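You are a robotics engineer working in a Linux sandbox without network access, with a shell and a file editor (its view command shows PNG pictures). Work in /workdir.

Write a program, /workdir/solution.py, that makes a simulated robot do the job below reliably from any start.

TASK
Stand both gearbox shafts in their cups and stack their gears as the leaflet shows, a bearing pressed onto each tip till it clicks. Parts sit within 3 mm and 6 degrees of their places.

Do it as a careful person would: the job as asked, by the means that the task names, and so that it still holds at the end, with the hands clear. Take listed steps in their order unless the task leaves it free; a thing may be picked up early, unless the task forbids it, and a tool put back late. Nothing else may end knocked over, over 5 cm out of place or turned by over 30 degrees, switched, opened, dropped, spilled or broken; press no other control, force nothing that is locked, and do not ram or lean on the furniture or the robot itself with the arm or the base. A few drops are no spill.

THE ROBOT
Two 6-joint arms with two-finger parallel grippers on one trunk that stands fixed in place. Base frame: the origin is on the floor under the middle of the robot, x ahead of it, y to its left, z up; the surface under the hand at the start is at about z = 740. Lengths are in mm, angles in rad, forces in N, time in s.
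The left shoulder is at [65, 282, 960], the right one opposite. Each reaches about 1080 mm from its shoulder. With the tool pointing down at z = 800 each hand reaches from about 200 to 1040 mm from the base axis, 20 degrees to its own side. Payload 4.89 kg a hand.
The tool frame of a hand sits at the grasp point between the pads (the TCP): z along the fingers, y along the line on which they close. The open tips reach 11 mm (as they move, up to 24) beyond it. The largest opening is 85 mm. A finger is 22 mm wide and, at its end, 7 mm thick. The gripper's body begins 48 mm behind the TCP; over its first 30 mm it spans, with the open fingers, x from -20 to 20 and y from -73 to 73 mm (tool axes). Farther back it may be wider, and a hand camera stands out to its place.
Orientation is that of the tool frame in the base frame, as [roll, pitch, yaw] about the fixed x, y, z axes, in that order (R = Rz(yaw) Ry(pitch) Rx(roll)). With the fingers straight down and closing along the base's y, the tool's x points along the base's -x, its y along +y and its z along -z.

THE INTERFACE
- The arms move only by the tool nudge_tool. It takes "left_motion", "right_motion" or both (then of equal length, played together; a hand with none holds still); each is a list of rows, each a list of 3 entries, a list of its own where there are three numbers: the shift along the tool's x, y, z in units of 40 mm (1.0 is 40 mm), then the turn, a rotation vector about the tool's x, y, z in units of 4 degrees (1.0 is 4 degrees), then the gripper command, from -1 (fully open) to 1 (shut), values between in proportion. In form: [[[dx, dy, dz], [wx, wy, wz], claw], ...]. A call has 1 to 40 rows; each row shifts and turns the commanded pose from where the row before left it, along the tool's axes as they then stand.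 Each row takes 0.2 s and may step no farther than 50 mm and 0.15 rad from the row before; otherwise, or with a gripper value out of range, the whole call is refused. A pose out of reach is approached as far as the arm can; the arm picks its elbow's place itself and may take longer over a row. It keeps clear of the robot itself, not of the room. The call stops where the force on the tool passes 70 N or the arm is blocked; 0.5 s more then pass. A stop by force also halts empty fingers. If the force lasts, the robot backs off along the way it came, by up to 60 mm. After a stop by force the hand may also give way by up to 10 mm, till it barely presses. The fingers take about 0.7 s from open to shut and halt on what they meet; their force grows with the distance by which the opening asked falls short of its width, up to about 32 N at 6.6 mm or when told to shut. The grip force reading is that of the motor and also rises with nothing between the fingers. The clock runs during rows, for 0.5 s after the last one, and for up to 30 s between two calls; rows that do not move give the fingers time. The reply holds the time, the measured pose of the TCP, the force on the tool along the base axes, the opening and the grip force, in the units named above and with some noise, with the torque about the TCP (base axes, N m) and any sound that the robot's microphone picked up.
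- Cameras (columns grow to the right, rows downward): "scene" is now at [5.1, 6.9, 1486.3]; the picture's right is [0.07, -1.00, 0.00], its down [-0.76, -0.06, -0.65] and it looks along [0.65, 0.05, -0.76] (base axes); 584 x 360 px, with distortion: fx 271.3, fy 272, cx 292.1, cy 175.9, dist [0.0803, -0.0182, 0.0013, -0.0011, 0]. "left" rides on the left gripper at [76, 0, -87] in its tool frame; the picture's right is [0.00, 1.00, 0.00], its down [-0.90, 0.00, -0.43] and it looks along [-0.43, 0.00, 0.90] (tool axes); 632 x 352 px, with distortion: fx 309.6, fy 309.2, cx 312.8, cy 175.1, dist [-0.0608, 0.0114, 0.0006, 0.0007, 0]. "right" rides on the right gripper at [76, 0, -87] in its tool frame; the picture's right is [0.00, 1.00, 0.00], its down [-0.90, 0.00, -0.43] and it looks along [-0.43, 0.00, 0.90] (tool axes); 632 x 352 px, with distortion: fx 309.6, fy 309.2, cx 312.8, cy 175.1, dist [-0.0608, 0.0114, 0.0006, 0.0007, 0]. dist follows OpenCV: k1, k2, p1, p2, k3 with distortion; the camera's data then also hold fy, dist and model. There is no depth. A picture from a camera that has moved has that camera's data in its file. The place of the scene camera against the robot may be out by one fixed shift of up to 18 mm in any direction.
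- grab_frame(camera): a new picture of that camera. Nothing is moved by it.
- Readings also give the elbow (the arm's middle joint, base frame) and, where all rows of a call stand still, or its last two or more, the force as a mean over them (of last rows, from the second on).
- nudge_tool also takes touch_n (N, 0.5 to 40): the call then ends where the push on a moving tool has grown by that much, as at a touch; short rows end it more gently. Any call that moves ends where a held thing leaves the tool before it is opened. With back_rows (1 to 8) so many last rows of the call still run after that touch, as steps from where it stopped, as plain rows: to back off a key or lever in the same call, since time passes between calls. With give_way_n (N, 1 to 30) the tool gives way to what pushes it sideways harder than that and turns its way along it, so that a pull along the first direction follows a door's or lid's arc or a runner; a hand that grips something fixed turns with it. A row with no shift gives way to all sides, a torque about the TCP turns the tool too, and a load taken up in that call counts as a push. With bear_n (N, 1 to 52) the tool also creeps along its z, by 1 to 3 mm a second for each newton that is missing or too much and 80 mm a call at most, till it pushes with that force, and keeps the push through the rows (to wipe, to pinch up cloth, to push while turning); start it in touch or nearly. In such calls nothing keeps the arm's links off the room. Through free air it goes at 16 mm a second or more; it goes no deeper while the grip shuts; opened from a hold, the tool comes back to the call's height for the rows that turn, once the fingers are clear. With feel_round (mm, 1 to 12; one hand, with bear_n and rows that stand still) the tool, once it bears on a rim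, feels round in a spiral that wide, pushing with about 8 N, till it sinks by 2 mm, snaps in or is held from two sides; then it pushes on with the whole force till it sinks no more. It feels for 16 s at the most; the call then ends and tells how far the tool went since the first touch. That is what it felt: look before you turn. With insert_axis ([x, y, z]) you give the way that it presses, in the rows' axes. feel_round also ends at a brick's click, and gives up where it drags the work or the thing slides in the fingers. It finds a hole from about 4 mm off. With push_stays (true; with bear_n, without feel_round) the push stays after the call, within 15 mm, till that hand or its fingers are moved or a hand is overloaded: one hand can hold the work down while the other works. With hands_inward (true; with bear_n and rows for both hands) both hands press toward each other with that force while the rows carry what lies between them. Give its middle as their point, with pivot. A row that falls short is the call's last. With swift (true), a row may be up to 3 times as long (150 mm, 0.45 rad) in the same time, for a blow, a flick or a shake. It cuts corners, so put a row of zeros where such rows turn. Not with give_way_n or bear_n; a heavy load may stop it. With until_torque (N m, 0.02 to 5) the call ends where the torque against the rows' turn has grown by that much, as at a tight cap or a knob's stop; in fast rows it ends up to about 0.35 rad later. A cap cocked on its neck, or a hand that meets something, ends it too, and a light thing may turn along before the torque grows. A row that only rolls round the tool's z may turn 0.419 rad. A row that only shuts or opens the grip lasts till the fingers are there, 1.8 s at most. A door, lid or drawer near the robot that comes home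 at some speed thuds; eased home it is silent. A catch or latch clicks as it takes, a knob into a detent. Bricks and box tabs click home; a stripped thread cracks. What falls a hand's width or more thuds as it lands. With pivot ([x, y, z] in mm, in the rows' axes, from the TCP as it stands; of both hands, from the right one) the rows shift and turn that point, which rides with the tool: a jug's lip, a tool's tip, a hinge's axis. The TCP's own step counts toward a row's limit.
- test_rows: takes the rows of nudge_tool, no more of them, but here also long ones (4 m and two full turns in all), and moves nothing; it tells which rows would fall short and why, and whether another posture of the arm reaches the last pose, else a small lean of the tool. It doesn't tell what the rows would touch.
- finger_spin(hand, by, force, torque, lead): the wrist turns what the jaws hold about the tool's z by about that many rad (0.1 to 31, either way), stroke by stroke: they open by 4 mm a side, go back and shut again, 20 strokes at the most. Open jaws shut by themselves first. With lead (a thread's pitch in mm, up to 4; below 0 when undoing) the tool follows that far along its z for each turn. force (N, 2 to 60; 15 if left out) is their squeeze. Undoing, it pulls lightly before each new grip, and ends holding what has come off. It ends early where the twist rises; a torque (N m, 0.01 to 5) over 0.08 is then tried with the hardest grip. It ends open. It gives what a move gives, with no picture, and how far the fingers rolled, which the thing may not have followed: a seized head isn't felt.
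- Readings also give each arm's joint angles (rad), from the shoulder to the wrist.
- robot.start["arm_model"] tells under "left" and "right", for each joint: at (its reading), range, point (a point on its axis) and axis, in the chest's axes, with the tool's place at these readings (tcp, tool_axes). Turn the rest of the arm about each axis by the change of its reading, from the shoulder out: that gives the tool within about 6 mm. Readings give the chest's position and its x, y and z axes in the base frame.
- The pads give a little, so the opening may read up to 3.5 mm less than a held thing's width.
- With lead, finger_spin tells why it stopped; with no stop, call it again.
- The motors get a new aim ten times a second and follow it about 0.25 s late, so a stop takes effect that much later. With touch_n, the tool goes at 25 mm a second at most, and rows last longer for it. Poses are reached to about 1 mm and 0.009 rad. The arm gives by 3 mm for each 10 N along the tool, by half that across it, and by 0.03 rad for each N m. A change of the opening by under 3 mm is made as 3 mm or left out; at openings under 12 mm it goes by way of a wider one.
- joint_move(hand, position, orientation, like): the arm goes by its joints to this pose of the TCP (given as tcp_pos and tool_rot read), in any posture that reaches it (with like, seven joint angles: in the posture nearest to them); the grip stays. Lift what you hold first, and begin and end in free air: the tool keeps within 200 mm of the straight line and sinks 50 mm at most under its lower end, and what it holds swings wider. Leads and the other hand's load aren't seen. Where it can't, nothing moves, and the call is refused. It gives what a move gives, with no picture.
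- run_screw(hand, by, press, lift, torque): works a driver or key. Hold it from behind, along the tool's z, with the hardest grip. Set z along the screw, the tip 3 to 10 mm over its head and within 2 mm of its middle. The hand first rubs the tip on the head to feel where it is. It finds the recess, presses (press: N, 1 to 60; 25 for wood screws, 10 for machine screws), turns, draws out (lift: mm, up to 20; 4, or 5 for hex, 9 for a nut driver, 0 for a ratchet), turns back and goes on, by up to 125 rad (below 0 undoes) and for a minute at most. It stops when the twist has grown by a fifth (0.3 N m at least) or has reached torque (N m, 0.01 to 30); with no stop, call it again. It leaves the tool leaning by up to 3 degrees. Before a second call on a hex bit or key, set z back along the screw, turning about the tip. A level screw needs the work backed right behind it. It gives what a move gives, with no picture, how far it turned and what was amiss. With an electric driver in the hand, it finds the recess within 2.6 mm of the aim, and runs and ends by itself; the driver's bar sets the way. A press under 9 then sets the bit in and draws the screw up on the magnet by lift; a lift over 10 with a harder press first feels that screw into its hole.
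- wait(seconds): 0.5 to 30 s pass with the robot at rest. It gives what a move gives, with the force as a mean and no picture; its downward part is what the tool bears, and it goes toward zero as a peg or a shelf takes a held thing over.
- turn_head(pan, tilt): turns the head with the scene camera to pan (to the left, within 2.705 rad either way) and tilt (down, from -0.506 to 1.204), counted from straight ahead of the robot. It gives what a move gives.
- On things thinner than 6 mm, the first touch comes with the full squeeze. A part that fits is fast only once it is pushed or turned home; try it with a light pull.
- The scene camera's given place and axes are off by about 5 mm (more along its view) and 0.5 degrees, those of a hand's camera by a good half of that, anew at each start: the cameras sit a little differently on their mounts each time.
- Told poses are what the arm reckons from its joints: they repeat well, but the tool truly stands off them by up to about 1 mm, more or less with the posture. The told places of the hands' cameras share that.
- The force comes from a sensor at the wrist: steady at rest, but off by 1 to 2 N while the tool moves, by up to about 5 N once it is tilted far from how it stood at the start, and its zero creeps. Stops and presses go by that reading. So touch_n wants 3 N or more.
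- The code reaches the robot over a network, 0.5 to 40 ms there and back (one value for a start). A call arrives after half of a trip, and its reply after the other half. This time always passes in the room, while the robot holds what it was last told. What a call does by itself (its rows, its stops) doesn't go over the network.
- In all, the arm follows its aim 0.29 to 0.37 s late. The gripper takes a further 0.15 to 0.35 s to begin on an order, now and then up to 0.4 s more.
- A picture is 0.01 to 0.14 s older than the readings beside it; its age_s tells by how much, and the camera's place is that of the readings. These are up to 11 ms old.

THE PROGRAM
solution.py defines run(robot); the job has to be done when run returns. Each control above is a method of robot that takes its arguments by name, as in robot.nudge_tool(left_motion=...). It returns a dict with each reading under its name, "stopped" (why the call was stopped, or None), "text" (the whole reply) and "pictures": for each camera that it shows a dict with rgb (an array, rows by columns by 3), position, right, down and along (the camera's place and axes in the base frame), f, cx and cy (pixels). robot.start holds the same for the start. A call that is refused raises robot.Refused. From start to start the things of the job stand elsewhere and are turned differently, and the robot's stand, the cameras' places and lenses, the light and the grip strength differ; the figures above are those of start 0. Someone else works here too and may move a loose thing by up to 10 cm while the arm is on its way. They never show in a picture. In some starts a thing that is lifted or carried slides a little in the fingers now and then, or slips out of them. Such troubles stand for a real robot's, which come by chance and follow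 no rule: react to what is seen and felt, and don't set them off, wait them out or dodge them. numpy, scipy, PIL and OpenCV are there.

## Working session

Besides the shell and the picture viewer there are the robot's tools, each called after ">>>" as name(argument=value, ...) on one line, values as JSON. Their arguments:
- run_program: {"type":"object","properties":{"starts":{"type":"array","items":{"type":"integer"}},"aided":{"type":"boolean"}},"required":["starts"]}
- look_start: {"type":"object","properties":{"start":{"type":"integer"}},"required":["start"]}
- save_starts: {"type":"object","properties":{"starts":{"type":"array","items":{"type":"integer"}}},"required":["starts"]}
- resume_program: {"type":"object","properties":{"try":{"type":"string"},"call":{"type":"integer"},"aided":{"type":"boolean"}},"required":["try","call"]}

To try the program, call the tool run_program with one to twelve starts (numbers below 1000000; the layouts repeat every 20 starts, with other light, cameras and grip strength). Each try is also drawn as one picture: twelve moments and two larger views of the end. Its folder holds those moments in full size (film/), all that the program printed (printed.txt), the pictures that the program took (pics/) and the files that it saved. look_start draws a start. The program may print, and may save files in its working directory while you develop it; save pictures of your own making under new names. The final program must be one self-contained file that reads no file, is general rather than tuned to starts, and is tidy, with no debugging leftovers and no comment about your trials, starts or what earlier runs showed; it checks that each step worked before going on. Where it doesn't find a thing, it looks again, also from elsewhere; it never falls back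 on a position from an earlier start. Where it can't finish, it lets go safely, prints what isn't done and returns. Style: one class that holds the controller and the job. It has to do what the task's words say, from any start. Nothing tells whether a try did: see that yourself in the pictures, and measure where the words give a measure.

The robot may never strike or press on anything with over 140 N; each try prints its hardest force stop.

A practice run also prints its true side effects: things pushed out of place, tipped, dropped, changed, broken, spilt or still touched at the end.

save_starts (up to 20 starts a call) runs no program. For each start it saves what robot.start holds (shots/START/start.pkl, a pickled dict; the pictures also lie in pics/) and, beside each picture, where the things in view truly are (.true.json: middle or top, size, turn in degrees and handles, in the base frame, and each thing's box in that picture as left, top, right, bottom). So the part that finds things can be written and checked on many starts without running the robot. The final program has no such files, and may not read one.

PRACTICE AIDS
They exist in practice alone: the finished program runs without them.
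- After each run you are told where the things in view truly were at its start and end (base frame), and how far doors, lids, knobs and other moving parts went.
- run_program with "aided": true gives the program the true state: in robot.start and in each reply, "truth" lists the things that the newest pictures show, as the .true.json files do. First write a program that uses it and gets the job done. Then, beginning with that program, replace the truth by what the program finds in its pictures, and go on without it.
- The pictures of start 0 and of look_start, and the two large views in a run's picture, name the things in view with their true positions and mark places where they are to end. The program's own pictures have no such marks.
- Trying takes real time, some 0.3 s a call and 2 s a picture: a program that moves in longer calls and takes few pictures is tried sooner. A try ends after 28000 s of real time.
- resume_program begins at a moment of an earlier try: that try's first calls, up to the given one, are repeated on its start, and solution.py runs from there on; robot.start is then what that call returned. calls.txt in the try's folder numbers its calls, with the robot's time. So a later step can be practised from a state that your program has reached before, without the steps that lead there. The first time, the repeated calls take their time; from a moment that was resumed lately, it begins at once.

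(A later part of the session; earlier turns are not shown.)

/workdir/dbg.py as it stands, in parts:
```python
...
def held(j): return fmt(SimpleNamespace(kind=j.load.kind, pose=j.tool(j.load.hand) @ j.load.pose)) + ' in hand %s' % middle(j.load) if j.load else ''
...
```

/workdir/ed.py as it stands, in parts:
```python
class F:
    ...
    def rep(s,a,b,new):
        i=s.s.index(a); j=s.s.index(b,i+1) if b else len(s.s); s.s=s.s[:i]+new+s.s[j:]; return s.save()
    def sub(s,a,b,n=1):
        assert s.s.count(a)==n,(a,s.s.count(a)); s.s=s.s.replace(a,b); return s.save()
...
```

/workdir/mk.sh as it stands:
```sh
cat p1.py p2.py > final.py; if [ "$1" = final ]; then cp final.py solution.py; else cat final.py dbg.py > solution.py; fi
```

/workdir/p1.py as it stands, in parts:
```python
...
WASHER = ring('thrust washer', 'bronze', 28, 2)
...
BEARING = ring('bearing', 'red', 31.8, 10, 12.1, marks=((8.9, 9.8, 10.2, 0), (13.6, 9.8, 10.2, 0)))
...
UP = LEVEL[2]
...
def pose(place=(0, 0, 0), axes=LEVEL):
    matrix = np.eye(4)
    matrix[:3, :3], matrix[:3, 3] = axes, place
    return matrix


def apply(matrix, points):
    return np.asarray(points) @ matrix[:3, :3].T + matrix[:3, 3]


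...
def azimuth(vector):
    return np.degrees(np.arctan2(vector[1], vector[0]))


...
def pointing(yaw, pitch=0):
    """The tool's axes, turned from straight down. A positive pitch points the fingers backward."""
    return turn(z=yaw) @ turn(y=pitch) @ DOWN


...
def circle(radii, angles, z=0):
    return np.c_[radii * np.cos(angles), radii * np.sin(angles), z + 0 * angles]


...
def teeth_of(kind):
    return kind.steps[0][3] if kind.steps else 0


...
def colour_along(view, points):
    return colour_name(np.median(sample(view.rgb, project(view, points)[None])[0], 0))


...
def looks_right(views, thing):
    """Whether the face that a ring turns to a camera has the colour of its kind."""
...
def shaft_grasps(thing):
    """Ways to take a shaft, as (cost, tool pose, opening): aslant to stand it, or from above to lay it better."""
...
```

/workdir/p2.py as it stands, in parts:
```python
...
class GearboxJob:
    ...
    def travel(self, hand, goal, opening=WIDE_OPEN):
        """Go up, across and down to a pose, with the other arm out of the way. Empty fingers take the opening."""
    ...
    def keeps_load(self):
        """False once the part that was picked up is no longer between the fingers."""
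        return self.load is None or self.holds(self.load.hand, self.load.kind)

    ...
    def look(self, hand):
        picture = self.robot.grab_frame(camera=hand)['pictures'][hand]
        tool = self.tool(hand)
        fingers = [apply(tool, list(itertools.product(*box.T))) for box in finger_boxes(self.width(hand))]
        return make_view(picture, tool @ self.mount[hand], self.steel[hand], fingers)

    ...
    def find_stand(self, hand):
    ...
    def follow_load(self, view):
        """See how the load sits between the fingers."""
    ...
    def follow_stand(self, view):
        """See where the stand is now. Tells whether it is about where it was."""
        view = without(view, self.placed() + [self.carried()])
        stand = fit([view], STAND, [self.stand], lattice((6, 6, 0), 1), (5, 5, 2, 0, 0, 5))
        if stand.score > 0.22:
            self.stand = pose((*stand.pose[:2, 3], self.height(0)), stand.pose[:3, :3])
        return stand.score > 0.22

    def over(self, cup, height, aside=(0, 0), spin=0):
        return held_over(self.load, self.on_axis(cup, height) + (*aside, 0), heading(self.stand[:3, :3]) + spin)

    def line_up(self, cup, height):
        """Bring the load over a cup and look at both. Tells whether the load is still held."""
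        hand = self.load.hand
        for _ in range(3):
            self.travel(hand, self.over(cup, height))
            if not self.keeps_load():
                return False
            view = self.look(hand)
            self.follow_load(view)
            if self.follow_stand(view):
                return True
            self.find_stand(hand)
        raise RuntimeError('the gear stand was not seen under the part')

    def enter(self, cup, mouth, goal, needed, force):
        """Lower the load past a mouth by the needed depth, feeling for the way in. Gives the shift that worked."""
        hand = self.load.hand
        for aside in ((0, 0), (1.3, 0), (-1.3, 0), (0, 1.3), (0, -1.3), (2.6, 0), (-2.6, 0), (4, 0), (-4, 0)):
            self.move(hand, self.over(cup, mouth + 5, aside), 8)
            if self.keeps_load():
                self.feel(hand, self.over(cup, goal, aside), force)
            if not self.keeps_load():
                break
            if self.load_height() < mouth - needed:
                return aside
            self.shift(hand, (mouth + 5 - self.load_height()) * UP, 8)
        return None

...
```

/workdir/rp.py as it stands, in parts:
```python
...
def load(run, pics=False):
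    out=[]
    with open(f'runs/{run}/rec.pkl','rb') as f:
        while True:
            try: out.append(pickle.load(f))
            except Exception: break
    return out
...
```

```bash
cd /workdir && sed -n 1,370p p1.py
```

```text
"""Stand the two gearbox shafts in their cups, stack their parts and press the bearings on.

Things are found by fitting the edges of their known shapes to the hand cameras' pictures, and
every step is checked by the grip's width, by touch or by sound. Lengths are in mm, angles in
degrees and forces in N. A pose is a 4 x 4 matrix.
"""
import itertools
from collections import namedtuple
from functools import lru_cache
from types import SimpleNamespace

import cv2
import numpy as np
from numpy.linalg import inv, norm
from scipy.optimize import least_squares
from scipy.spatial.transform import Rotation

# ---------------------------------------------------------------------------------- the kit

# A part's z runs up its axis from its lower face. Its steps are the cylinders that it is made
# of: (radius, from z, to z, teeth). Panels are level rectangles: (x from, x to, half width, z).
Kind = namedtuple('Kind', 'name colour width height bore steps keyed panels pieces',
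                  defaults=(None, 0, 0, 0, (), False, (), ()))


def ring(name, colour, width, height, bore=18, marks=()):
    return Kind(name, colour, width, height, bore, ((width / 2, 0, height, 0),) + marks)


def gear(name, colour, width, bore=18, keyed=True, neck=()):
    steps = ((width / 2, 0, 12, round(width / 1.7) - 2),) + neck
    return Kind(name, colour, width, steps[-1][2], bore, steps, keyed)


def shaft(name, journal, shoulder, thickness):
    return Kind(name, 'grey', 16, 118, 0, ((journal / 2, 0, 30, 0), (shoulder / 2, 30, 30 + thickness, 0),
                                           (8, 30 + thickness, 103, 0), (6, 103, 118, 0)))


NECK = ((13, 12, 17, 0), (16, 17, 20, 0))
PINION_SHAFT = shaft('pinion shaft', 16, 24, 13)
FLANGED_SHAFT = shaft('flanged shaft', 20, 30, 3)
SPLINE_RADIUS = 8.4
CHAMFER = 0.7
WASHER = ring('thrust washer', 'bronze', 28, 2)
COLLAR = ring('collar', 'grey', 24, 8)
BUSH = ring('bush', 'bronze', 22.2, 12)
BEARING = ring('bearing', 'red', 31.8, 10, 12.1, marks=((8.9, 9.8, 10.2, 0), (13.6, 9.8, 10.2, 0)))
DRILLED = gear('drilled gear', 'grey', 44, keyed=False)
LARGE_DRILLED = gear('large drilled gear', 'grey', 61, bore=23, keyed=False)
BLUE_NECKED = gear('blue necked gear', 'blue', 38.5, neck=NECK)
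STEEL_NECKED = gear('steel necked gear', 'grey', 42, neck=NECK)
SMALL = gear('small gear', 'grey', 32)
PLAIN = gear('plain gear', 'blue', 47)
LARGE_PLAIN = gear('large plain gear', 'grey', 52)
SHAFTS = (PINION_SHAFT, FLANGED_SHAFT)

# The stand's origin lies between the mouths of its cups; the board's origin is at that height too.
BLUE, YELLOW = 0, 1
CUPS = ((0, 55, 0), (0, -55, 0))
CUP_WALL = ((19, -31, -1, 0),)
STAND = Kind('stand', width=200, panels=((-55, 55, 100, -32.8), (-51.6, -40.2, 35.3, -31.8)),
             pieces=((Kind('blue cup', bore=17.2, steps=CUP_WALL), CUPS[BLUE]),
                     (Kind('yellow cup', bore=20.2, steps=CUP_WALL), CUPS[YELLOW])))
TABLE, BOARD_TOP, PLATE, RIM = -53, -44, -32, -23
CUP_FLOOR, SHOULDER, TIP = -30, 73, 88

# The table, the board, its two rims and the leaflet behind it: (middle of the top, half length, half width).
FURNITURE = (((0, 0, TABLE), 2000, 2000), ((25, 0, BOARD_TOP), 155, 390), ((25, 384, RIM), 155, 6),
             ((25, -384, RIM), 155, 6), ((295, 0, 200), 100, 320))

LEAFLET = ([(PINION_SHAFT, BLUE), (FLANGED_SHAFT, YELLOW)]
           + [(kind, BLUE) for kind in (WASHER, DRILLED, WASHER, BLUE_NECKED, COLLAR, SMALL, WASHER)]
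           + [(kind, YELLOW) for kind in (BUSH, LARGE_DRILLED, WASHER, STEEL_NECKED, COLLAR, PLAIN,
                                          LARGE_PLAIN, WASHER)]
           + [(BEARING, BLUE), (BEARING, YELLOW)])
RINGS = tuple(dict.fromkeys(kind for kind, _ in LEAFLET if kind not in SHAFTS))

# ---------------------------------------------------------------------------------- geometry

LEVEL = np.eye(3)
UP = LEVEL[2]
DOWN = np.diag([-1.0, 1.0, -1.0])
SIDES = {'left': 1, 'right': -1}
WIDE_OPEN = 85
WRIST = -241 * UP       # in the tool frame
ARM_RANGE = (300, 870)  # of the wrist, from the axis of the arm's first joint
STEEPEST = 56           # the most that the tool may lean while it feeds a part in


def turn(x=0, y=0, z=0):
    return cv2.Rodrigues(np.radians([float(x), float(y), float(z)]))[0]


def pose(place=(0, 0, 0), axes=LEVEL):
    matrix = np.eye(4)
    matrix[:3, :3], matrix[:3, 3] = axes, place
    return matrix


def apply(matrix, points):
    return np.asarray(points) @ matrix[:3, :3].T + matrix[:3, 3]


def unit(vectors):
    return vectors / (norm(vectors, axis=-1, keepdims=True) + 1e-12)


def azimuth(vector):
    return np.degrees(np.arctan2(vector[1], vector[0]))


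def lean(axis):
    """The rotation vector that tips the vertical onto an axis."""
    return turn(z=azimuth(axis))[:, 1] * np.degrees(np.arccos(np.clip(axis[2], -1, 1)))


def heading(axes):
    """The turn about the vertical that remains once the lean is taken out."""
    return azimuth(turn(*-lean(axes[:, 2])) @ axes[:, 0])


def pointing(yaw, pitch=0):
    """The tool's axes, turned from straight down. A positive pitch points the fingers backward."""
    return turn(z=yaw) @ turn(y=pitch) @ DOWN


def lattice(spans, step):
    ranges = [np.linspace(-span, span, 2 * int(np.ceil(span / step)) + 1) for span in spans]
    return np.stack(np.meshgrid(*ranges, indexing='ij'), -1).reshape(-1, len(spans))


def circle(radii, angles, z=0):
    return np.c_[radii * np.cos(angles), radii * np.sin(angles), z + 0 * angles]


def middle(thing):
    return apply(thing.pose, [0, 0, thing.kind.height / 2])


def reach(width):
    """How far the fingertips stand out beyond the TCP at an opening."""
    return np.sqrt(57.15 ** 2 - (width / 2 - 5.5) ** 2) - 32.85


def hand_for(place):
    return 'left' if place[1] >= 0 else 'right'


def finger_boxes(width):
    """Pads, their backings, knuckles and links, each as two opposite corners in the tool frame."""
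    tip, pad = reach(width), width / 2
    one = np.array([((-11, pad, tip - 38), (11, pad + 7.5, tip)),
                    ((-7, pad + 5, tip - 45), (7, pad + 13.5, tip - 4)),
                    ((-14, pad + 1, tip - 70), (14, pad + 20, tip - 37)),
                    ((-16, pad + 1, -78), (16, min(pad + 48, 73), tip - 47))])
    return np.vstack([one, one * [1, -1, 1]])


def teeth_of(kind):
    return kind.steps[0][3] if kind.steps else 0


def tooth_radius(radius, teeth, angles):
    if not teeth:
        return radius
    return radius - np.interp(abs((angles * teeth / (2 * np.pi) + 0.5) % 1 - 0.5), (0.1, 0.38), (0, 3.7))


@lru_cache(None)
def rims(kind):
    """Points along the sharp edges of a shape, with their tangents."""
    circles = {(radius - bevel, round(z, 1), teeth) for radius, low, high, teeth in kind.steps
               for bevel in [0 if teeth else 0.2] for z in (low + bevel, high - bevel)}
    if kind.bore:
        chamfer = min(CHAMFER, kind.height / 8)
        circles |= {(kind.bore / 2, z, 0) for z in (kind.steps[0][1] + chamfer, kind.steps[-1][2] - chamfer)}
    points, tangents = [], []
    for radius, z, teeth in sorted(circles):
        angles = np.linspace(0, 2 * np.pi, 6 * teeth or int(5 * radius), endpoint=False)
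        here, ahead = (circle(tooth_radius(radius, teeth, a), a, z) for a in (angles, angles + 1e-4))
        points.append(here)
        tangents.append(ahead - here)
    for near, far, half, z in kind.panels:
        corners = np.array([(near, -half, z), (far, -half, z), (far, half, z), (near, half, z)])
        for start, end in zip(corners, np.roll(corners, 1, 0)):
            points.append(np.linspace(start, end, int(norm(end - start) / 2) + 3)[1:-1])
            tangents.append(np.tile(end - start, (len(points[-1]), 1)))
    return np.vstack(points), unit(np.vstack(tangents))


def outline(kind, eye):
    """The edge points and tangents of a shape that can be seen from a place in its own frame."""
    points, tangents = rims(kind)
    aside = np.hypot(*eye[:2])
    for radius, low, high, teeth in kind.steps:
        if kind.bore and not teeth and aside > radius + 0.3 * abs(eye[2] - low):
            heights = np.arange(low + 1, high - 0.5, 1.3 * norm(eye - low * UP) / aside)
            for angle in np.arctan2(eye[1], eye[0]) + np.array([1, -1]) * np.arccos(radius / aside):
                points = np.vstack([points, circle(radius, angle + 0 * heights, heights)])
                tangents = np.vstack([tangents, np.tile(UP, (len(heights), 1))])
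    x, y, z = (points[:, None] + unit(eye - points)[:, None] * np.geomspace(1, 40, 24)[:, None]).T
    radii, angles = np.hypot(x, y), np.arctan2(y, x)
    shown = np.ones(len(points), bool)
    for radius, low, high, teeth in kind.steps:
        within = (radii < tooth_radius(radius, teeth, angles) - 0.1) & (radii > kind.bore / 2 - 0.25)
        shown &= ~(within & (z > low + 0.2) & (z < high - 0.2)).any(0)
    points, tangents = points[shown], tangents[shown]
    for piece, offset in kind.pieces:
        more, along = outline(piece, eye - offset)
        points, tangents = np.vstack([points, more + offset]), np.vstack([tangents, along])
    return points, tangents


# ---------------------------------------------------------------------------------- pictures

def tint_of(rgb):
    return np.diff(np.log(cv2.GaussianBlur(rgb.astype(np.float32), (0, 0), 1.2) + 10))


def steel_tint(view, stand):
    """The tint that steel has for a camera: a little warmer than the stand's plate."""
    plate = sample(view.rgb, project(view, apply(stand, level_grid(PLATE * UP, (25, 20), 1))))
    return np.median(tint_of(plate), (0, 1)) - np.float32([0.05, 0.033])


def steeliness(rgb, steel):
    """Bare steel mirrors the light but keeps its tint, so its outline is clearest in this."""
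    return 1 / (1 + (norm(tint_of(rgb) - steel, axis=2) / 0.11) ** 2)


def gradients(rgb):
    smooth = cv2.GaussianBlur(np.log(rgb.astype(np.float32) + 40), (0, 0), 1.2)
    dx, dy = cv2.Scharr(smooth, -1, 1, 0) / 32, cv2.Scharr(smooth, -1, 0, 1) / 32
    return [np.einsum('ijk,ijk->ij', a, b) for a, b in ((dx, dx), (dy, dy), (dx, dy))]


def grain_of(rgb, free):
    xx, yy, _ = gradients(rgb)
    return np.median((xx + yy)[::4, ::4][free[::4, ::4] >= free[::4, ::4].max()])


def edge_field(rgb, free, grain):
    """For each pixel: the edge's direction as a doubled angle, its strength, and whether it counts."""
    xx, yy, xy = gradients(rgb)
    scale = free / (xx + yy + 6 * grain + 4e-5)
    return np.dstack([(xx - yy) * scale, 2 * xy * scale, np.sqrt(xx + yy), free]).astype(np.float32)


def make_view(picture, camera, steel=0, hidden=()):
    """A picture without distortion, at twice its size, less the hulls of the hidden point sets."""
    lens = np.array([[picture['f'], 0, picture['cx']],
                     [0, picture.get('fy', picture['f']), picture['cy']], [0, 0, 1]])
    rows, columns = picture['rgb'].shape[:2]
    view = SimpleNamespace(camera=camera, lens=np.diag([2, 2, 1]) @ lens, steel=steel)
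    maps = cv2.initUndistortRectifyMap(lens, np.array(picture.get('dist', np.zeros(5)), float), None,
                                       view.lens, (2 * columns, 2 * rows), cv2.CV_32FC1)
    view.rgb = cv2.remap(np.ascontiguousarray(picture['rgb']), *maps, cv2.INTER_CUBIC,
                         borderMode=cv2.BORDER_REPLICATE)
    view.free = uncovered(view, hidden)
    view.grain = grain_of(view.rgb[:rows], view.free[:rows])
    return view


def close_up(view, place, radius):
    """The part of a view around a place, with its edges."""
    pixels, size = project(view, place + radius * lattice((1, 1, 1), 1)), np.array(view.free.shape[::-1])
    left, top = np.clip(pixels.min(0), 0, size - 8).astype(int)
    right, bottom = np.clip(pixels.max(0), (left + 8, top + 8), size).astype(int)
    rgb, free = view.rgb[top:bottom, left:right], view.free[top:bottom, left:right]
    return SimpleNamespace(camera=view.camera, lens=view.lens - np.outer((left, top, 0), UP),
                           field=edge_field(rgb, free, view.grain), tint=steeliness(rgb, view.steel))


def uncovered(view, point_sets, margin=1):
    free = np.ones(view.rgb.shape[:2], np.uint8)
    for points in point_sets:
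        ahead = points[apply(inv(view.camera), points)[:, 2] > 10]
        if len(ahead):
            hull = cv2.convexHull(project(view, ahead).astype(np.int32))
            cv2.fillConvexPoly(free, hull, 0)
            cv2.polylines(free, [hull], True, 0, margin)
    return free


def hulls(things, widest=np.inf):
    """A convex set of points for each step of each thing."""
    angles = np.linspace(0, 2 * np.pi, 16)
    return [apply(thing.pose, np.vstack([circle(min(radius, widest / 2), angles, z) for z in (low, high)]))
            for thing in things for radius, low, high, _ in thing.kind.steps]


def without(view, things):
    """The view with known things blanked out."""
    return SimpleNamespace(**{**vars(view), 'free': view.free * uncovered(view, hulls(things), 10)})


def project(view, points):
    scaled = (points - view.camera[:3, 3]) @ (view.camera[:3, :3] @ view.lens.T)
    return scaled[..., :2] / np.maximum(scaled[..., 2:], 1)


def shifted_pixels(view, points, shifts):
    """The points' pixels, in a row for each shift."""
    optics = view.camera[:3, :3] @ view.lens.T
    u, v, depth = cv2.split(np.float32((points - view.camera[:3, 3]) @ optics) + np.float32(shifts @ optics)[:, None])
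    return cv2.merge([u / depth, v / depth])


def sample(image, pixels):
    return cv2.remap(image, np.ascontiguousarray(pixels, np.float32), None, cv2.INTER_LINEAR)


def shows(view, place, radius=12):
    around = place + circle(radius, np.arange(6.0))
    return sample(view.free, project(view, around)[None]).all()


def nearest_views(views, place):
    return sorted((view for view in views if shows(view, place)),
                  key=lambda view: norm(view.camera[:3, 3] - place))[:3]


def sight_line(view, place):
    """The way from a place to the camera, scaled to rise by 1."""
    line = view.camera[:3, 3] - place
    return line / line[2]


def level_grid(centre, spans, step):
    """Points of a level plane as an image whose rows run along x and whose columns run along y."""
    x, y = (np.arange(-span, span, step) for span in spans)
    return centre + np.stack(np.broadcast_arrays(x[:, None], y, 0), -1)


def peaks(response, size, least):
    found = np.argwhere((response == cv2.dilate(response, np.ones((size, size)))) & (response > least))
    return sorted(map(tuple, found), key=lambda index: -response[index])


def colour_name(rgb):
    red, green, blue = np.log(np.asarray(rgb, float) + 10)
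    if red - green > 0.2 and red - green > 1.5 * (green - blue):
        return 'red'
    if red - blue > 0.32:
        return 'bronze'
    return 'blue' if blue - red > 0.28 else 'grey'


def colour_along(view, points):
    return colour_name(np.median(sample(view.rgb, project(view, points)[None])[0], 0))


def ring_colours(view, place):
    """The colours that a ring may have which shows near a place."""
    angles = np.linspace(0, 6.1, 36)
    return {colour_along(view, place + circle(radius, angles)) for radius in (3, 8, 10, 12)}


def looks_right(views, thing):
    """Whether the face that a ring turns to a camera has the colour of its kind."""
    kind, angles = thing.kind, np.linspace(0, 6.1, 36)
    radius = 11 if kind is BEARING else kind.bore / 2 + 1.2
    faces = (np.clip(apply(inv(thing.pose), view.camera[:3, 3])[2], 0.5, kind.height - 0.5) for view in views)
    return any(colour_along(view, apply(thing.pose, circle(radius, angles, z))) == kind.colour
               for view, z in zip(views, faces))


def cup_pairs(view, height):
    """Poses that the stand may have, judged by a blue and a yellow patch the right way apart."""
```

```bash
cd /workdir && sed -n 370,730p p1.py
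```

```text
    """Poses that the stand may have, judged by a blue and a yellow patch the right way apart."""
    grid = level_grid(np.array([650, 0, height - 10]), (450, 600), 3)
    red, green, blue = np.log(sample(view.rgb, project(view, grid)).astype(np.float32) + 20).transpose(2, 0, 1)
    blues, yellows = ([(patch[index], grid[index]) for index in peaks(patch, 9, 0.05)[:15]]
                      for tint in (np.maximum(blue - red, 0), np.maximum(np.minimum(red, green) - blue, 0))
                      for patch in [cv2.GaussianBlur(tint, (0, 0), 4) - cv2.GaussianBlur(tint, (0, 0), 10)])
    pairs = [(a * b, left, right) for (a, left), (b, right) in itertools.product(blues, yellows)
             if abs(norm(left - right) - 110) < 15]
    return [pose((left + right) / 2 + 10 * UP, np.c_[np.cross(unit(left - right), UP), unit(left - right), UP])
            for _, left, right in sorted(pairs, key=lambda pair: -pair[0])[:3]]


def plan_view(view, height, step):
    """The view laid onto a level plane under the camera: its points, their colours, which count."""
    grid = level_grid(np.r_[view.camera[:2, 3] + 110 * view.camera[:2, 2], height], (190, 230), step)
    pixels = project(view, grid)
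    return grid, sample(view.rgb, pixels), cv2.erode(sample(view.free, pixels), np.ones((3, 3)))


def ring_spots(view, height):
    """Places where the view shows a circle of about a bore's size, or else a knot of edges."""
    grid, rgb, free = plan_view(view, height, 0.7)
    field = edge_field(rgb, free, grain_of(rgb, free))
    offsets = 0.7 * (np.arange(-21, 22) + 1j * np.arange(-21, 22)[:, None])
    bores = 0
    for radius in (9, 11.5):
        band = np.exp(-(abs(offsets) - radius) ** 2)
        kernel = band * np.exp(2j * np.angle(offsets)) / band.sum()
        bores = np.maximum(bores, cv2.filter2D(field[..., 0], -1, kernel.real)
                           + cv2.filter2D(field[..., 1], -1, kernel.imag))
    edges = field[..., :2] * field[..., 2:3] ** 0.5
    knots = cv2.GaussianBlur(norm(edges, axis=2), (0, 0), 12) - norm(cv2.GaussianBlur(edges, (0, 0), 12), axis=2)
    return [SimpleNamespace(view=view, place=grid[index].copy(), strength=response[index], bore=response is bores)
            for response, least in ((bores, 0.45), (knots, 0.1)) for index in peaks(response, 21, least)]


def shaft_cover(kind, along, aside, slant=0):
    """How far a shaft, seen at a slant along its axis, covers places in the plane through that axis.

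    Its smooth lengths look thinner than they are, since their flanks mirror the ground.
    """
    cover = 0
    for (radius, low, high, _), shown in zip(kind.steps, (0.85, 1 if kind is PINION_SHAFT else 0.85, 1.05, 0.85)):
        bulge = slant * np.sqrt(np.maximum(radius ** 2 - aside ** 2, 0))
        depth = np.minimum(shown * radius - abs(aside), (high - low) / 2 + bulge - abs(along - (low + high) / 2))
        cover = np.maximum(cover, 0.5 + 0.5 * np.tanh(depth))
    return cover


def shaft_spots(view, height, kind=PINION_SHAFT):
    """Poses at which the view's tint resembles a lying shaft, as (likeness, pose)."""
    grid, rgb, free = plan_view(view, height, 1.0)
    centre, tint = grid.mean((0, 1)), steeliness(rgb, view.steel) * free
    along, aside, _ = level_grid(np.array([kind.height / 2, 0, 0]), (70, 20), 2).transpose(2, 0, 1)
    template = shaft_cover(kind, along, aside).astype(np.float32)
    spots = []
    for direction in range(0, 360, 6):
        places = centre + level_grid(np.zeros(3), (240, 240), 2) @ turn(z=direction).T
        turned = sample(tint, (places - grid[0, 0])[..., 1::-1])
        contrast = cv2.matchTemplate(turned, template, cv2.TM_CCOEFF) / (template.var() * template.size)
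        likeness = cv2.matchTemplate(turned, template, cv2.TM_CCOEFF_NORMED) * (contrast > 0.25)
        for row, column in peaks(likeness, 15, 0.5):
            where = pose(places[row + 35, column + 10], turn(z=direction) @ turn(y=92))
            spots.append((likeness[row, column], where @ pose(-kind.height / 2 * UP)))
    return spots


# ---------------------------------------------------------------------------------- fitting

def seen_edges(view, kind, where):
    """A shape's visible edge points, their pixels, and their normals, plain and as doubled angles."""
    points, tangents = outline(kind, apply(inv(where), view.camera[:3, 3]))
    pixels = project(view, apply(where, points))
    du, dv = unit(project(view, apply(where, points + 0.1 * tangents)) - pixels).T
    return points, pixels, np.c_[-dv, du], np.c_[dv * dv - du * du, -2 * du * dv]


def search(views, kind, guesses, shifts):
    """The guessed poses, best match first, each at the shift and tooth position that suit it."""
    teeth = teeth_of(kind)
    fields = [np.dstack([view.field[..., :2] * view.field[..., 2:3] ** 0.25, view.field[..., 3]]) for view in views]
    matches = []
    for guess, spin in itertools.product(guesses, np.arange(4) * 90 / teeth if teeth else [0]):
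        where = guess @ pose(axes=turn(z=spin))
        agreement = counted = total = 0
        for view, field in zip(views, fields):
            points, _, _, doubled = seen_edges(view, kind, where)
            found = sample(field, shifted_pixels(view, apply(where, points), shifts))
            agreement += found[..., 0] @ doubled[:, 0] + found[..., 1] @ doubled[:, 1]
            counted += found[..., 2].sum(1)
            total += len(points)
        scores = agreement / np.maximum(counted, 0.5 * total)
        matches.append((scores.max(), pose(shifts[scores.argmax()]) @ where))
    return [where for _, where in sorted(matches, key=lambda match: -match[0])]


def trace(view, kind, where, span):
    """For each edge point: its normal, where along that the picture has an edge, and how surely."""
    points, pixels, normals, doubled = seen_edges(view, kind, where)
    steps = np.linspace(-span, span, 41)
    found = sample(view.field, pixels[:, None] + steps[:, None] * normals[:, None])
    strength = cv2.blur(found[..., 2], (3, 1))
    crest = np.pad((strength[:, 1:-1] > strength[:, :-2]) & (strength[:, 1:-1] >= strength[:, 2:]),
                   ((0, 0), (1, 1)))
    sureness = crest * np.maximum(np.einsum('nmk,nk->nm', found[..., :2], doubled), 0) ** 2
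    pick = (sureness * np.sqrt(strength) * np.exp(-(steps / span) ** 2)).argmax(1)
    return SimpleNamespace(view=view, points=points, normals=normals, counted=found[:, 20, 3],
                           target=(pixels * normals).sum(1) + steps[pick],
                           sureness=sureness[np.arange(len(pick)), pick])


def score_of(kind, traces, matched, lenience=0):
    """The share of the edges that match. A ring's bore and its outside must each match all round.

    Lenience makes up for what cannot match all round because it is seen edge-on.
    """
    def all_round(weights):
        return 2 * np.linalg.eigvalsh(normals.T * weights @ normals)[0]

    def share(part):
        count = max(part.sum(), 1)
        edge_on = max(lenience - all_round(part) / count, 0)
        return (all_round(matched * part) + edge_on * matched @ part) / max(counted @ part, 0.4 * count)

    points, normals, counted = map(np.concatenate, zip(*((t.points, t.normals, t.counted) for t in traces)))
    if not kind.bore:
        return matched.sum() / max(counted.sum(), 0.4 * len(counted))
    inner = norm(points[:, :2], axis=1) < kind.bore / 2 + 0.1
    return np.sqrt(abs(share(inner) * share(~inner))) / (0.6 if teeth_of(kind) else 1)


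def refine(views, kind, guess, play, axes=LEVEL):
    """Pull a pose onto the pictures' edges. The play limits its shifts and turns along the axes."""
    free = np.flatnonzero(play)
    stiffness = np.array(play, float)[free] ** -2
    change = np.zeros(6)

    def moved(by):
        return pose(guess[:3, 3] + axes @ by[:3], turn(*axes @ by[3:]) @ guess[:3, :3])

    def misses(by):
        return np.concatenate([(project(t.view, apply(moved(by), t.points)) * t.normals).sum(1) - t.target
                               for t in traces])

    for span in (5, 4, 3, 2.5):
        traces = [trace(view, kind, moved(change), span) for view in views]
        sureness = np.concatenate([t.sureness for t in traces])
        before = after = misses(change)
        slopes = np.stack([(misses(change + 0.01 * np.eye(6)[i]) - before) / 0.01 for i in free], 1)
        for scale in (span / 2, span / 3, span / 4):
            weighted = slopes.T * sureness / (10 + 10 * (after / scale) ** 2)
            step = -np.linalg.solve(weighted @ slopes + np.diag(stiffness),
                                    weighted @ before + stiffness * change[free])
            after = before + slopes @ step
        change[free] += step
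    matched = sureness * np.exp(-(after / 1.5) ** 2)
    return SimpleNamespace(kind=kind, pose=moved(change), score=score_of(kind, traces, matched),
                           lenient_score=score_of(kind, traces, matched, 0.85))


def best_of(things):
    return max(things, key=lambda thing: thing.score, default=None)


def fit(views, kind, guesses, shifts, play, axes=LEVEL):
    """Search, then refine the best few matches and keep the one that ends up best."""
    radius = max(kind.width, kind.height) / 2 + abs(shifts[:, :2]).max() + 10
    views = [close_up(view, apply(guesses[0], kind.height / 2 * UP), radius) for view in views]
    matches = search(views, kind, guesses, shifts)[:min(len(guesses), 4)]
    thing = best_of(refine(views, kind, where, play, axes) for where in matches)
    return refine(views, kind, thing.pose, play, axes) if len(guesses) > 1 else thing


def clearance(kind, where, floors):
    """How far a ring is above the floors that lie well under it."""
    beside, above = gaps(apply(where, np.vstack([rims(kind)[0][::3], kind.height / 2 * UP])), floors)
    return above[beside < -6].min()


def attitudes(kind, tilts):
    """The ways in which a ring can lie at the given tilts."""
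    faces = (LEVEL, turn(x=180)) if kind.steps[1:] == NECK else (LEVEL,)
    return [turn(*axis) @ face for face in faces for tilt in tilts
            for axis in circle(tilt, np.arange(0, 6.2 if tilt < 90 else 3.1, 0.25 / np.sin(np.radians(tilt + 2))))]


def fit_ring(views, kind, spot, floors, tilts=(0,)):
    """Fit a ring at one of some tilts to a spot, which is its upper face if it is a bore, else its middle."""
    line, guesses = sight_line(spot.view, spot.place), []
    for axes in attitudes(kind, tilts):
        where = pose(spot.place, axes) @ pose(-kind.height / 2 * (1 + spot.bore * np.sign(axes[2, 2])) * UP)
        for _ in range(2):
            where = pose(-clearance(kind, where, floors) * line) @ where
        guesses.append(where)
    span, play = 3 if spot.bore else 7.5, 20 * any(tilts)
    shifts = (lattice((span, span, 4.5), 1.5) + 4.5 * UP) @ np.array([LEVEL[0], LEVEL[1], 1.6 * line])
    thing = fit(views, kind, guesses, shifts, (5, 5, 5, play, play, 5))
    gap = clearance(kind, thing.pose, floors)
    thing.score *= (gap > -4) * (0.9 if gap > 4 and kind is not WASHER else 1)
    return thing


def refit_ring(views, thing):
    """Fit a ring near its known pose. It is taken as level unless it clearly leans."""
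    kind, centre, tipped = thing.kind, pose(middle(thing)), lean(thing.pose[:3, 2] * np.sign(thing.pose[2, 2]))
    level, *guesses = (centre @ pose(axes=turn(*tip)) @ inv(centre) @ thing.pose
                       for tip in (-tipped, *lattice((10, 10, 0), 10)))
    shifts = lattice((4.5, 4.5, 4.5), 1.5)
    flat = fit(views, kind, [level], shifts, (5, 5, 5, 0, 0, 5))
    leaning = fit(views, kind, guesses, shifts, (5, 5, 5, 20, 20, 5))
    return leaning if leaning.lenient_score > 1.25 * flat.lenient_score else flat


def tint_misses(views, kind, where):
    """Residuals whose squares sum to one less the correlation of a shaft's outline with the tint."""
    along, aside = (lattice((70, 19), 1.5) + [kind.height / 2, 0]).T
    spine = where[:3, 3] + along[:, None] * where[:3, 2]
    stress = np.where(abs(along - 37) < 9, 2.5, 1)      # here the two shafts differ most
    misses = []
    for view in views:
        sight = view.camera[:3, 3] - spine
        sideways = np.cross(sight[0], where[:3, 2])
        pixels = project(view, spine + aside[:, None] * unit(sideways))[None]
        weights = stress * sample(view.field, pixels)[0, :, 3] + 1e-6
        cover = shaft_cover(kind, along, aside, abs(sight @ where[:3, 2]) / norm(sideways))
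        model, found = (unit(weights * (values - np.average(values, weights=weights)))
                        for values in (cover, sample(view.tint, pixels)[0]))
        misses.append(model - found)
    return np.concatenate(misses) / np.sqrt(2 * len(views))


def fit_shaft(views, kind, where, stiffness=1e3):
    """Fit a lying shaft across by its tint and lengthwise by its shoulders. Stiffness holds its height and slope."""
    def moved(by):
        centre, across = apply(where, kind.height / 2 * UP), unit(np.cross(UP, where[:3, 2]))
        return pose(centre + by[:3], turn(*by[3] * across + by[4] * UP)) @ pose(-centre) @ where

    near = [close_up(view, apply(where, kind.height / 2 * UP), 85) for view in views]
    damping = np.diag([1e-4, 1e-4, stiffness, stiffness, 1e-4])
    for _ in range(15):
        misses = tint_misses(near, kind, where)
        slopes = np.stack([2 * (tint_misses(near, kind, moved(by)) - misses) for by in np.eye(5) / 2], 1)
        where = moved(-np.linalg.solve(slopes.T @ slopes + damping, slopes.T @ misses))
    thing = fit(views, kind, [where], lattice((4,), 1) * where[:3, 2], (0, 0, 3, 0, 0, 0), where[:3, :3])
    thing.score = thing.lenient_score = thing.score + 0.4 - misses @ misses
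    return thing


def fit_stand(view, guess):
    """Fit the stand in one view from a rough guess, allowing for a camera that is a little off."""
    guesses = [guess @ pose(axes=turn(z=skew)) for skew in range(-6, 7, 2)]
    shifts = lattice((9, 9, 4.5), 1.5) @ np.array([LEVEL[0], LEVEL[1], 3 * sight_line(view, guess[:3, 3])])
    return fit([view], STAND, guesses, shifts, (9, 9, 9, 1, 1, 3))


# ---------------------------------------------------------------------------------- grasping

def block(where, half_x, half_y, radius):
    """An upright obstacle with rounded corners whose top is at a pose."""
    return np.r_[where[:3, 3], where[:2, 0], half_x, half_y, radius]


def blocks_of(thing):
    """Upright obstacles that cover a thing."""
    upright = abs(thing.pose[2, 2])
    blocks = []
    for radius, low, high, _ in thing.kind.steps:
        for z in [high] if upright > 0.99 else np.linspace(low, high, int((high - low) / 8) + 2):
            top = apply(thing.pose, z * UP) + radius * np.sqrt(max(1 - upright ** 2, 0)) * UP
            blocks.append(block(pose(top), 0, 0, radius))
    return blocks


def gaps(points, blocks):
    """How far each point is beside each obstacle, and how far above it."""
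    x, y, top, cos, sin, half_x, half_y, radius = blocks.T
    dx, dy = points[:, :1] - x, points[:, 1:2] - y
    along, aside = abs(dx * cos + dy * sin) - half_x, abs(dy * cos - dx * sin) - half_y
    beside = np.hypot(np.maximum(along, 0), np.maximum(aside, 0)) + np.minimum(np.maximum(along, aside), 0)
    return beside - radius, points[:, 2:] - top


@lru_cache(None)
def hand_points(*widths):
    """Points that fill the hand, with its wrist and its camera, at the given openings."""
    body = np.array([((-20, -45, -78), (20, 45, -48)), ((-42, -45, -190), (42, 45, -76)),
                     ((-60, -60, -300), (60, 60, -190)), ((40, -28, -130), (108, 28, -72))])
    points = []
    for box in np.vstack([body] + [finger_boxes(width) for width in widths]):
        counts = np.ceil(abs(box[1] - box[0]) / ((4, 4, 10) if box[1, 2] > 0 else (11, 11, 30))) + 1
        points += itertools.product(*map(np.linspace, box[0], box[1], counts.astype(int)))
    return np.array(points)


def shaft_grasps(thing):
    """Ways to take a shaft, as (cost, tool pose, opening): aslant to stand it, or from above to lay it better."""
    yaw = azimuth(thing.pose[:3, 2])
    for slide, rise, spare in itertools.product((0, -6, 6, 12), np.arange(0, 5, 0.7), (20, 9)):
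        cost, point = abs(slide) / 3 + rise + (spare < 20), apply(thing.pose, (64 + slide) * UP)
        if abs(yaw) < 135:
            yield cost, pose(point, pointing(yaw, 47)) @ pose((3 + rise, 0, -16.5 - rise)), thing.kind.width + spare
        yield cost + 30, pose(point + (18 + rise) * UP, pointing((yaw + 90) % 180 - 90)), thing.kind.width + spare


def ring_grasps(thing):
    """Ways to take a ring. Those at a steep pitch to its axis serve to turn it over."""
    kind, point = thing.kind, apply(thing.pose, thing.kind.steps[0][2] / 2 * UP)
    for spin, pitch in itertools.product(range(0, 360, 15), (0, -15, 15, -30, 30, -45, -90, 90, -120)):
        axes = turn(*lean(thing.pose[:3, 2])) @ pointing(spin, pitch)
        yaw, slant = abs(heading(axes @ DOWN)), norm(lean(-axes[:, 2]))
        if yaw < 125 and slant < 62:
            awkward = yaw / 90 + abs(pitch) / 3 + max(slant - 33, 0) / 2 + 10 * abs(axes[2, 1])
            for slide, depth, spare in itertools.product((0, -2, 2, -4.5, 4.5), np.arange(4.2, -1, -1), (9, 6)):
                yield (awkward + abs(slide) + 1.5 * (4.2 - depth) + 4 * (spare < 9),
                       pose(point, axes) @ pose((slide, 0, depth - reach(kind.width))), kind.width + spare)


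def plan_grasp(thing, blocks, pivots, failed):
    """The hand and the grasp that best keep clear of the obstacles, avoiding the tool poses that have failed."""
    blocks = blocks[gaps(middle(thing)[None], blocks)[0][0] < 250]
    choices = shaft_grasps(thing) if thing.kind in SHAFTS else ring_grasps(thing)
    best = SimpleNamespace(cost=np.inf)
    for cost, tool, opening in sorted(choices, key=lambda choice: choice[0]):
        stretch, hand = min((norm(apply(tool, WRIST)[:2] - pivots[hand]), hand) for hand in SIDES)
        cost += abs(stretch - np.clip(stretch, *ARM_RANGE))
        cost += sum(6 for old in failed if norm(old[:3, 3] - tool[:3, 3]) < 12 and abs(old[:3, 1] @ tool[:3, 1]) > 0.9)
        if cost < best.cost:
            beside, above = gaps(apply(tool, hand_points(opening, thing.kind.width)), blocks)
            room = np.maximum(beside, 2 * above).min()
            cost += 5 * max(3.4 - room, 0) + 20 * max(-room, 0)
            if cost < best.cost:
                best = SimpleNamespace(cost=cost, hand=hand, tool=tool, opening=opening, room=room)
    return best


def centred(thing, tool):
    """A thing's pose in the tool frame once the closing fingers have squared it between them."""
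    centre = apply(inv(tool), middle(thing)) * (1, 0, 1)
    axis = unit(thing.pose[:3, 2] @ tool[:3, :3] * (1, 0, 1))
    return pose(centre - thing.kind.height / 2 * axis, np.c_[np.cross(LEVEL[1], axis), LEVEL[1], axis])


def pitch_of(load):
    """The tool's pitch at which it holds a load upright."""
    return -lean(DOWN @ load.pose[:3, 2])[1]


def held_over(load, place, yaw):
    """The tool pose that holds a load upright with the middle of its lower face at a place."""
    return pose(place, pointing(yaw, pitch_of(load))) @ pose(-load.pose[:3, 3])


def laid_at(load, place):
    """The tool pose that lays a load down: a ring upright if that can be done, else pointing outward."""
    pitch = pitch_of(load)
    quarter = 90 * np.sign(pitch) * (load.kind in SHAFTS or abs(pitch) > STEEPEST)
    return pose(place, pointing(-quarter * SIDES[load.hand], pitch - quarter)) @ pose(-middle(load))
```

```bash
cd /workdir && cp p1.py p1_027.py && cp p2.py p2_027.py && cat ed.py && cat t29.py && cat tn.py && cat drops.py
```

```text
class F:
    def __init__(s,f): s.f=f; s.s=open(f).read()
    def rep(s,a,b,new):
        i=s.s.index(a); j=s.s.index(b,i+1) if b else len(s.s); s.s=s.s[:i]+new+s.s[j:]; return s.save()
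    def sub(s,a,b,n=1):
        assert s.s.count(a)==n,(a,s.s.count(a)); s.s=s.s.replace(a,b); return s.save()
    def save(s): open(s.f,'w').write(s.s); return s
# discovery of side-standing rings
from dd import *
import sys
for r in ['025_start2','025_start3','025_start4','025_start6','025_start8','024_start0','024_start1','024_start10']:
    log=open(f'runs/{r}/log.txt').read(); fr=frames(r)
    for n in map(int,re.findall(r'\[(\d+)\] survey \(-225',log)[1:]):
        vs=[view(r,c) for c in [f for f in fr if f<=n][-12:]]; j=vs[0].job
        ts=[t for v in vs for t in v.truth if kind_of(t) in RINGS and 60<t['tilt']<120]
        if not ts: continue
        t=ts[0]; k=kind_of(t); c=np.array(t['centre']); blocks=floors_of(j)
        print(r,n,k.name,c,t['tilt'],'shown in',sum(shows(v,c) for v in vs))
        for v in vs:
            for sp in ring_spots(v,j.height(BOARD_TOP+8)):
                d=norm((sp.place+sight_line(v,sp.place)*(c[2]-sp.place[2])-c))
                if d<16 and not sp.bore:
                    near=[v]+[w for w in nearest_views(vs,sp.place) if w is not v][:2]
                    t0=time.process_time(); s=fit_ring(near,k,sp,blocks,TILTS[2])
                    print('   d %.1f str %.2f nv %d'%(d,sp.strength,len(near)),k.colour in ring_colours(v,sp.place),'s %.2f %.2f e %.1f tilt %.0f'%(s.score,s.lenient_score,norm(middle(s)-c),norm(lean(s.pose[:3,2]))),looks_right(near,s),'%.0fs'%(time.process_time()-t0),flush=True)
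# replay of notice on recorded surveys
from dd import *
import sys
def truth_of(r,calls):
    out=[]
    for c in calls[::-1]:
        for t in load(r)[c][2]['truth']:
            if kind_of(t) and all(norm(np.subtract(t['centre'],o['centre']))>3 or o['name']!=t['name'] for o in out): out.append(t)
    return out
mode=sys.argv[1]; ims=[]
runs=sorted(d[5:] for d in glob.glob('runs/01[89]_*') if glob.glob(d+'/state*')) if mode=='first' else RUNS
for r in sys.argv[3:] or runs[int(sys.argv[2])::2]:
    n=min(int(re.findall(r'state(\d+)',f)[0]) for f in glob.glob(f'runs/{r}/state*.pkl'))
    calls=[c for c in frames(r) if c<=n][-12:] if mode=='first' else survey_calls(r)[:12]
    vs=[view(r,c) for c in calls]; j=vs[0].job; j.board=job_at(r,0).stand; Tr=truth_of(r,calls)
    j.fixtures=[block(j.board @ pose(top), a,b, 0) for top,a,b in FURNITURE]+([] if mode=='first' else j.fixtures[4:]); j.loose=[]
    if mode!='first': j.built=[SimpleNamespace(kind=k,cup=c,pose=pose(CUPS[c]+CUP_FLOOR*UP)) for k,c in LEAFLET[:2]] if any(abs(t['centre'][2]-822)<2 for t in Tr) else []
    else: j.built=[]
    t0=time.process_time(); j.notice(vs,TILTS,LIKELY); t0=time.process_time()-t0
    s=''; ok=[]
    for th in j.loose:
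        t=min((t for t in Tr if kind_of(t) is th.kind),key=lambda t:norm(middle(th)-t['centre']),default=None); e=middle(th)-t['centre'] if t else np.ones(3)*999
        tl=norm(lean(th.pose[:3,2])); dt=abs(tl-t['tilt']) if t else 0
        if t and th.kind.steps[1:]!=NECK: dt=min(dt,abs(180-tl-t['tilt']))
        if th.kind in SHAFTS: s+=' S(%.2f %s %.0f)'%(th.score,e.round(1),tl-t['tilt'] if t else 0)
        elif th.score>0.38 and norm(e)>50 and tl<3 and th.kind in (WASHER,BEARING): pass
        elif norm(e)>4.5 or dt>12: ims.append(draw((nearest_views(vs,middle(th))+vs)[0],th,60,1.2)); s+=' BAD(%s %.2f e%d t%d/%s)'%(th.kind.name,th.score,norm(e),tl,t and t['tilt'])
        else: ok.append(th.score)
    print(r,'%.0fs'%t0,'low',np.sort(ok)[:2],'miss',[k.name for k in j.missing(RINGS+SHAFTS)],s,flush=True)
if ims: W('n'+sys.argv[2],grid(ims,10))

# ======== practice: let parts go on purpose ========
STARTS = {0: [664, 309, 1058], 1: [523, 202, 1050], 2: [649, 328, 1043], 3: [553, 277, 1071], 4: [636, 209, 1019], 5: [654, 294, 1086], 6: [540, 148, 1091], 7: [596, 268, 1098], 8: [645, 309, 1058], 9: [563, 287, 1058], 10: [562, 222, 1050], 11: [648, 274, 1035], 12: [609, 173, 1063], 13: [611, 449, 1086], 14: [629, 371, 1070], 15: [645, 251, 999], 16: [553, 92, 1034], 17: [596, 248, 1030], 18: [600, 131, 1041], 19: [682, 386, 993]}
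def arm_drops(layouts, chance, kinds=None):
    _line_up = J.line_up
    def line_up(j, cup, height):
        lay = min(STARTS, key=lambda i: norm(np.subtract(STARTS[i], j.robot.start['left_tcp_pos'])))
        if not hasattr(G, 'rng'): G.rng = np.random.default_rng(int(j.mount['left'][2, 3] * -1000)); G.done = set()
        kind, hand = j.load.kind, j.load.hand
        first = len(j.built) not in G.done; G.done.add(len(j.built))
        if lay in layouts and first and G.rng.random() < (kinds or {}).get(kind, chance):
            j.rise(hand); goal = j.over(cup, height); goal[2, 3] = j.clear_height(); u = G.rng.uniform(0.0, 0.9)
            if kind not in SHAFTS and G.rng.random() < 0.5: goal = goal @ pose(axes=turn(y=G.rng.uniform(0, 50)))
            def loose_play(hand, steps, **o):
                k = int(u * max(len(steps) - 3, 1))
                rows = [[(s[:3, 3] / 40).tolist(), (np.degrees(Rotation.from_matrix(s[:3, :3]).as_rotvec()) / 4).tolist(), 1 if i < k else 1 - 2 * (kind.width + 12) / 85] for i, s in enumerate(steps[:k + 2])]
                j.reply = j.robot.nudge_tool(**{hand + '_motion': rows}); return True
            j.play = loose_play; j.move(hand, goal); del j.play
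            j.grip(hand, kind.width + 12); j.grip(hand, 0); log('DROP', kind.name, '%.2f' % u); return False
        return _line_up(j, cup, height)
    J.line_up = line_up

def layout_of(j): return min(STARTS, key=lambda i: norm(np.subtract(STARTS[i], j.robot.start['left_tcp_pos'])))
def arm_flips(plan, side=False):
    _inst = J.install
    def install(j, kind, cup):
        if kind in plan.get(layout_of(j), ()):
            thing = j.locate(kind, cup); h = hand_for(middle(thing)); w = kind.width
            if j.pick(thing):
                j.lay_down(); p = apply(j.tool(h) @ j.load.pose, 6 * UP); j.release(); j.loose.pop()
                g = pose(p + 2 * UP, pointing(0, 45)) @ pose((4, 0, 4 - reach(w)))
                j.travel(h, pose(25 * UP) @ g, w + 9); j.feel(h, g); j.grip(h, 0); j.shift(h, 125 * UP, 20)
                if side:
                    yaw = np.random.default_rng(len(j.built) + layout_of(j)).uniform(-90, 90)
                    j.move(h, pose(p + (0, 0, 70), pointing(yaw, -45))); j.feel(h, pose(p, pointing(yaw, -45))); j.grip(h, w + 12); j.shift(h, 60 * UP, 10); log('SIDE', kind.name)
                    j.notice(j.look_about(p)); return _inst(j, kind, cup)
                j.move(h, pose(p + (0, 0, 135), pointing(0, 0)))
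                j.move(h, pose((p[0] - 10, 0, p[2] + 135), pointing(-70 * SIDES[h], -80))); j.grip(h, w + 15)
                j.move(h, pose((p[0], 0, p[2] + 200), DOWN)); log('FLIP', kind.name)
                j.notice(j.look_about(np.array((p[0], 0, p[2]))))
        _inst(j, kind, cup)
    J.install = install
```

```bash
cd /workdir && cat > e.py <<'EOF'
from ed import F
F('p1.py').rep('def looks_right','def cup_pairs','''def looks_right(views, thing):
    """Whether the face or the teeth that a ring turns to a camera have the colour of its kind."""
    def side(eye):
        if teeth_of(kind) and norm(eye[:2]) > 1.4 * abs(eye[2]):
            return circle(kind.width / 2 - 2, np.arctan2(eye[1], eye[0]) + angles / 4, 6)
        return circle(11 if kind is BEARING else kind.bore / 2 + 1.2, angles, np.clip(eye[2], 0.5, kind.height - 0.5))

    kind, angles = thing.kind, np.linspace(-3.05, 3.05, 36)
    return any(colour_along(view, apply(thing.pose, side(apply(inv(thing.pose), view.camera[:3, 3])))) == kind.colour
               for view in views)


''').sub("((-42, -45, -190), (42, 45, -76))","((-52, -52, -190), (52, 52, -76))").rep('def shaft_grasps','def ring_grasps','''def shaft_grasps(thing):
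    """Ways to take a shaft, as (cost, tool pose, opening): aslant to stand it, or from above to lay it better."""
    yaw, first = azimuth(thing.pose[:3, 2]), thing.kind.steps[1][2] + 13
    for along, rise, spare in itertools.product(range(94, first - 1, -6), np.arange(0, 5, 0.7), (20, 9)):
        cost, point = abs(along - 64) / 3 + rise + (spare < 20), apply(thing.pose, along * UP)
        if abs(yaw) < 135 and 58 <= along <= 76:
            yield cost, pose(point, pointing(yaw, 47)) @ pose((3 + rise, 0, -16.5 - rise)), thing.kind.width + spare
        yield cost + 30, pose(point + (18 + rise) * UP, pointing((yaw + 90) % 180 - 90)), thing.kind.width + spare


''').sub("    thing.score *= (gap > -4) * (0.9 if gap > 4 and kind is not WASHER else 1)\n",
"""    resting = (gap > -4) * (0.9 if gap > 4 and kind is not WASHER else 1)
    thing.score = resting * np.sqrt(thing.score * thing.lenient_score)
""")
F('p2.py').rep('    def line_up','    def enter','''    def line_up(self, cup, height):
        """Bring the load over a cup and look at both. Tells whether the load is still held."""
        hand = self.load.hand
        self.travel(hand, self.over(cup, height))
        if self.keeps_load():
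            view = self.look(hand)
            self.follow_load(view)
            if not self.follow_stand(view):
                self.find_stand(hand)
                self.travel(hand, self.over(cup, height))
        return self.keeps_load()

''')
EOF
python e.py && sh mk.sh
(timeout 550 python t29.py > o0.txt 2>&1 &  timeout 550 python tn.py first 0 > o1.txt 2>&1; wait); cat o0.txt o1.txt | cut -c1-200
```

```text
025_start2 427 collar [437. 118. 752.] 90 shown in 3
   d 4.3 str 0.22 nv 3 True s 0.10 0.17 e 2.1 tilt 89 True 1s
025_start3 248 drilled gear [534. 138. 762.] 90 shown in 2
   d 5.9 str 0.18 nv 2 True s 0.03 0.16 e 14.7 tilt 62 True 2s
   d 4.5 str 0.20 nv 2 True s 0.01 0.09 e 14.4 tilt 62 True 2s
025_start4 437 bush [425. -63. 751.] 90 shown in 2
   d 6.2 str 0.19 nv 2 True s 0.19 0.28 e 0.7 tilt 90 True 0s
   d 1.6 str 0.17 nv 2 True s 0.20 0.28 e 0.7 tilt 90 True 0s
025_start4 701 plain gear [431. -89. 764.] 90 shown in 2
   d 3.5 str 0.21 nv 2 False s 0.23 0.37 e 1.1 tilt 89 True 3s
   d 7.7 str 0.15 nv 2 True s 0.23 0.38 e 1.1 tilt 89 True 2s
025_start6 409 small gear [373. -44. 756.] 90 shown in 2
   d 11.7 str 0.17 nv 2 True s 0.07 0.24 e 9.6 tilt 67 True 2s
   d 5.2 str 0.13 nv 2 True s 0.28 0.35 e 0.9 tilt 90 True 2s
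025_start8 296 blue necked gear [422. 102. 759.] 90 shown in 2
   d 13.9 str 0.27 nv 2 True s 0.03 0.18 e 13.3 tilt 105 True 7s
   d 8.1 str 0.19 nv 2 True s 0.45 0.55 e 0.7 tilt 91 True 7s
024_start0 325 blue necked gear [417. -30. 759.] 90 shown in 2
   d 3.5 str 0.20 nv 2 True s 0.28 0.33 e 0.9 tilt 91 True 7s
024_start1 556 steel necked gear [515.  41. 761.] 90 shown in 2
   d 15.5 str 0.26 nv 2 True s 0.05 0.28 e 12.1 tilt 76 True 7s
   d 7.5 str 0.22 nv 2 True s 0.33 0.40 e 0.3 tilt 90 True 7s
024_start10 321 blue necked gear [465. -70. 759.] 90 shown in 2
   d 8.5 str 0.18 nv 2 True s 0.29 0.33 e 1.1 tilt 91 True 7s
   d 4.9 str 0.14 nv 3 True s 0.30 0.33 e 1.5 tilt 92 True 10s
018_start0 50s low [0.28 0.31] miss []  S(0.48 [-0.   0.6  1.6] 1) S(0.41 [-0.3  0.5  1.1] 5)
018_start11 19s low [0.43 0.47] miss []  S(0.50 [-0.2 -0.6  1.2] 1) S(0.48 [-0.2  0.6  0.1] 5)
019_start22 20s low [0.34 0.39] miss []  S(0.46 [-0.3 -1.6  1.9] 2) S(0.45 [ 1.1  0.8 -1. ] 3)
019_start24 16s low [0.4  0.45] miss []  S(0.46 [0.9 0.1 0.9] 1) S(0.44 [0.9 2.4 0.1] 7)
019_start26 18s low [0.52 0.54] miss []  S(0.49 [-1.2 -0.2  2.2] 4) S(0.49 [-0.1 -0.9  1.3] 2)
019_start28 24s low [0.33 0.35] miss []  S(0.51 [ 0.4 -0.7  1.3] 1) S(0.49 [-0.1  0.2  1.1] 4)
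019_start32 18s low [0.39 0.44] miss []  S(0.48 [-0.3  1.1  0.8] 4) S(0.47 [0.1 0.3 1. ] 1)
019_start34 25s low [0.31 0.38] miss []  S(0.50 [-0.8 -0.2  0.6] 4) S(0.48 [-0.2 -1.1  1. ] 2)
```

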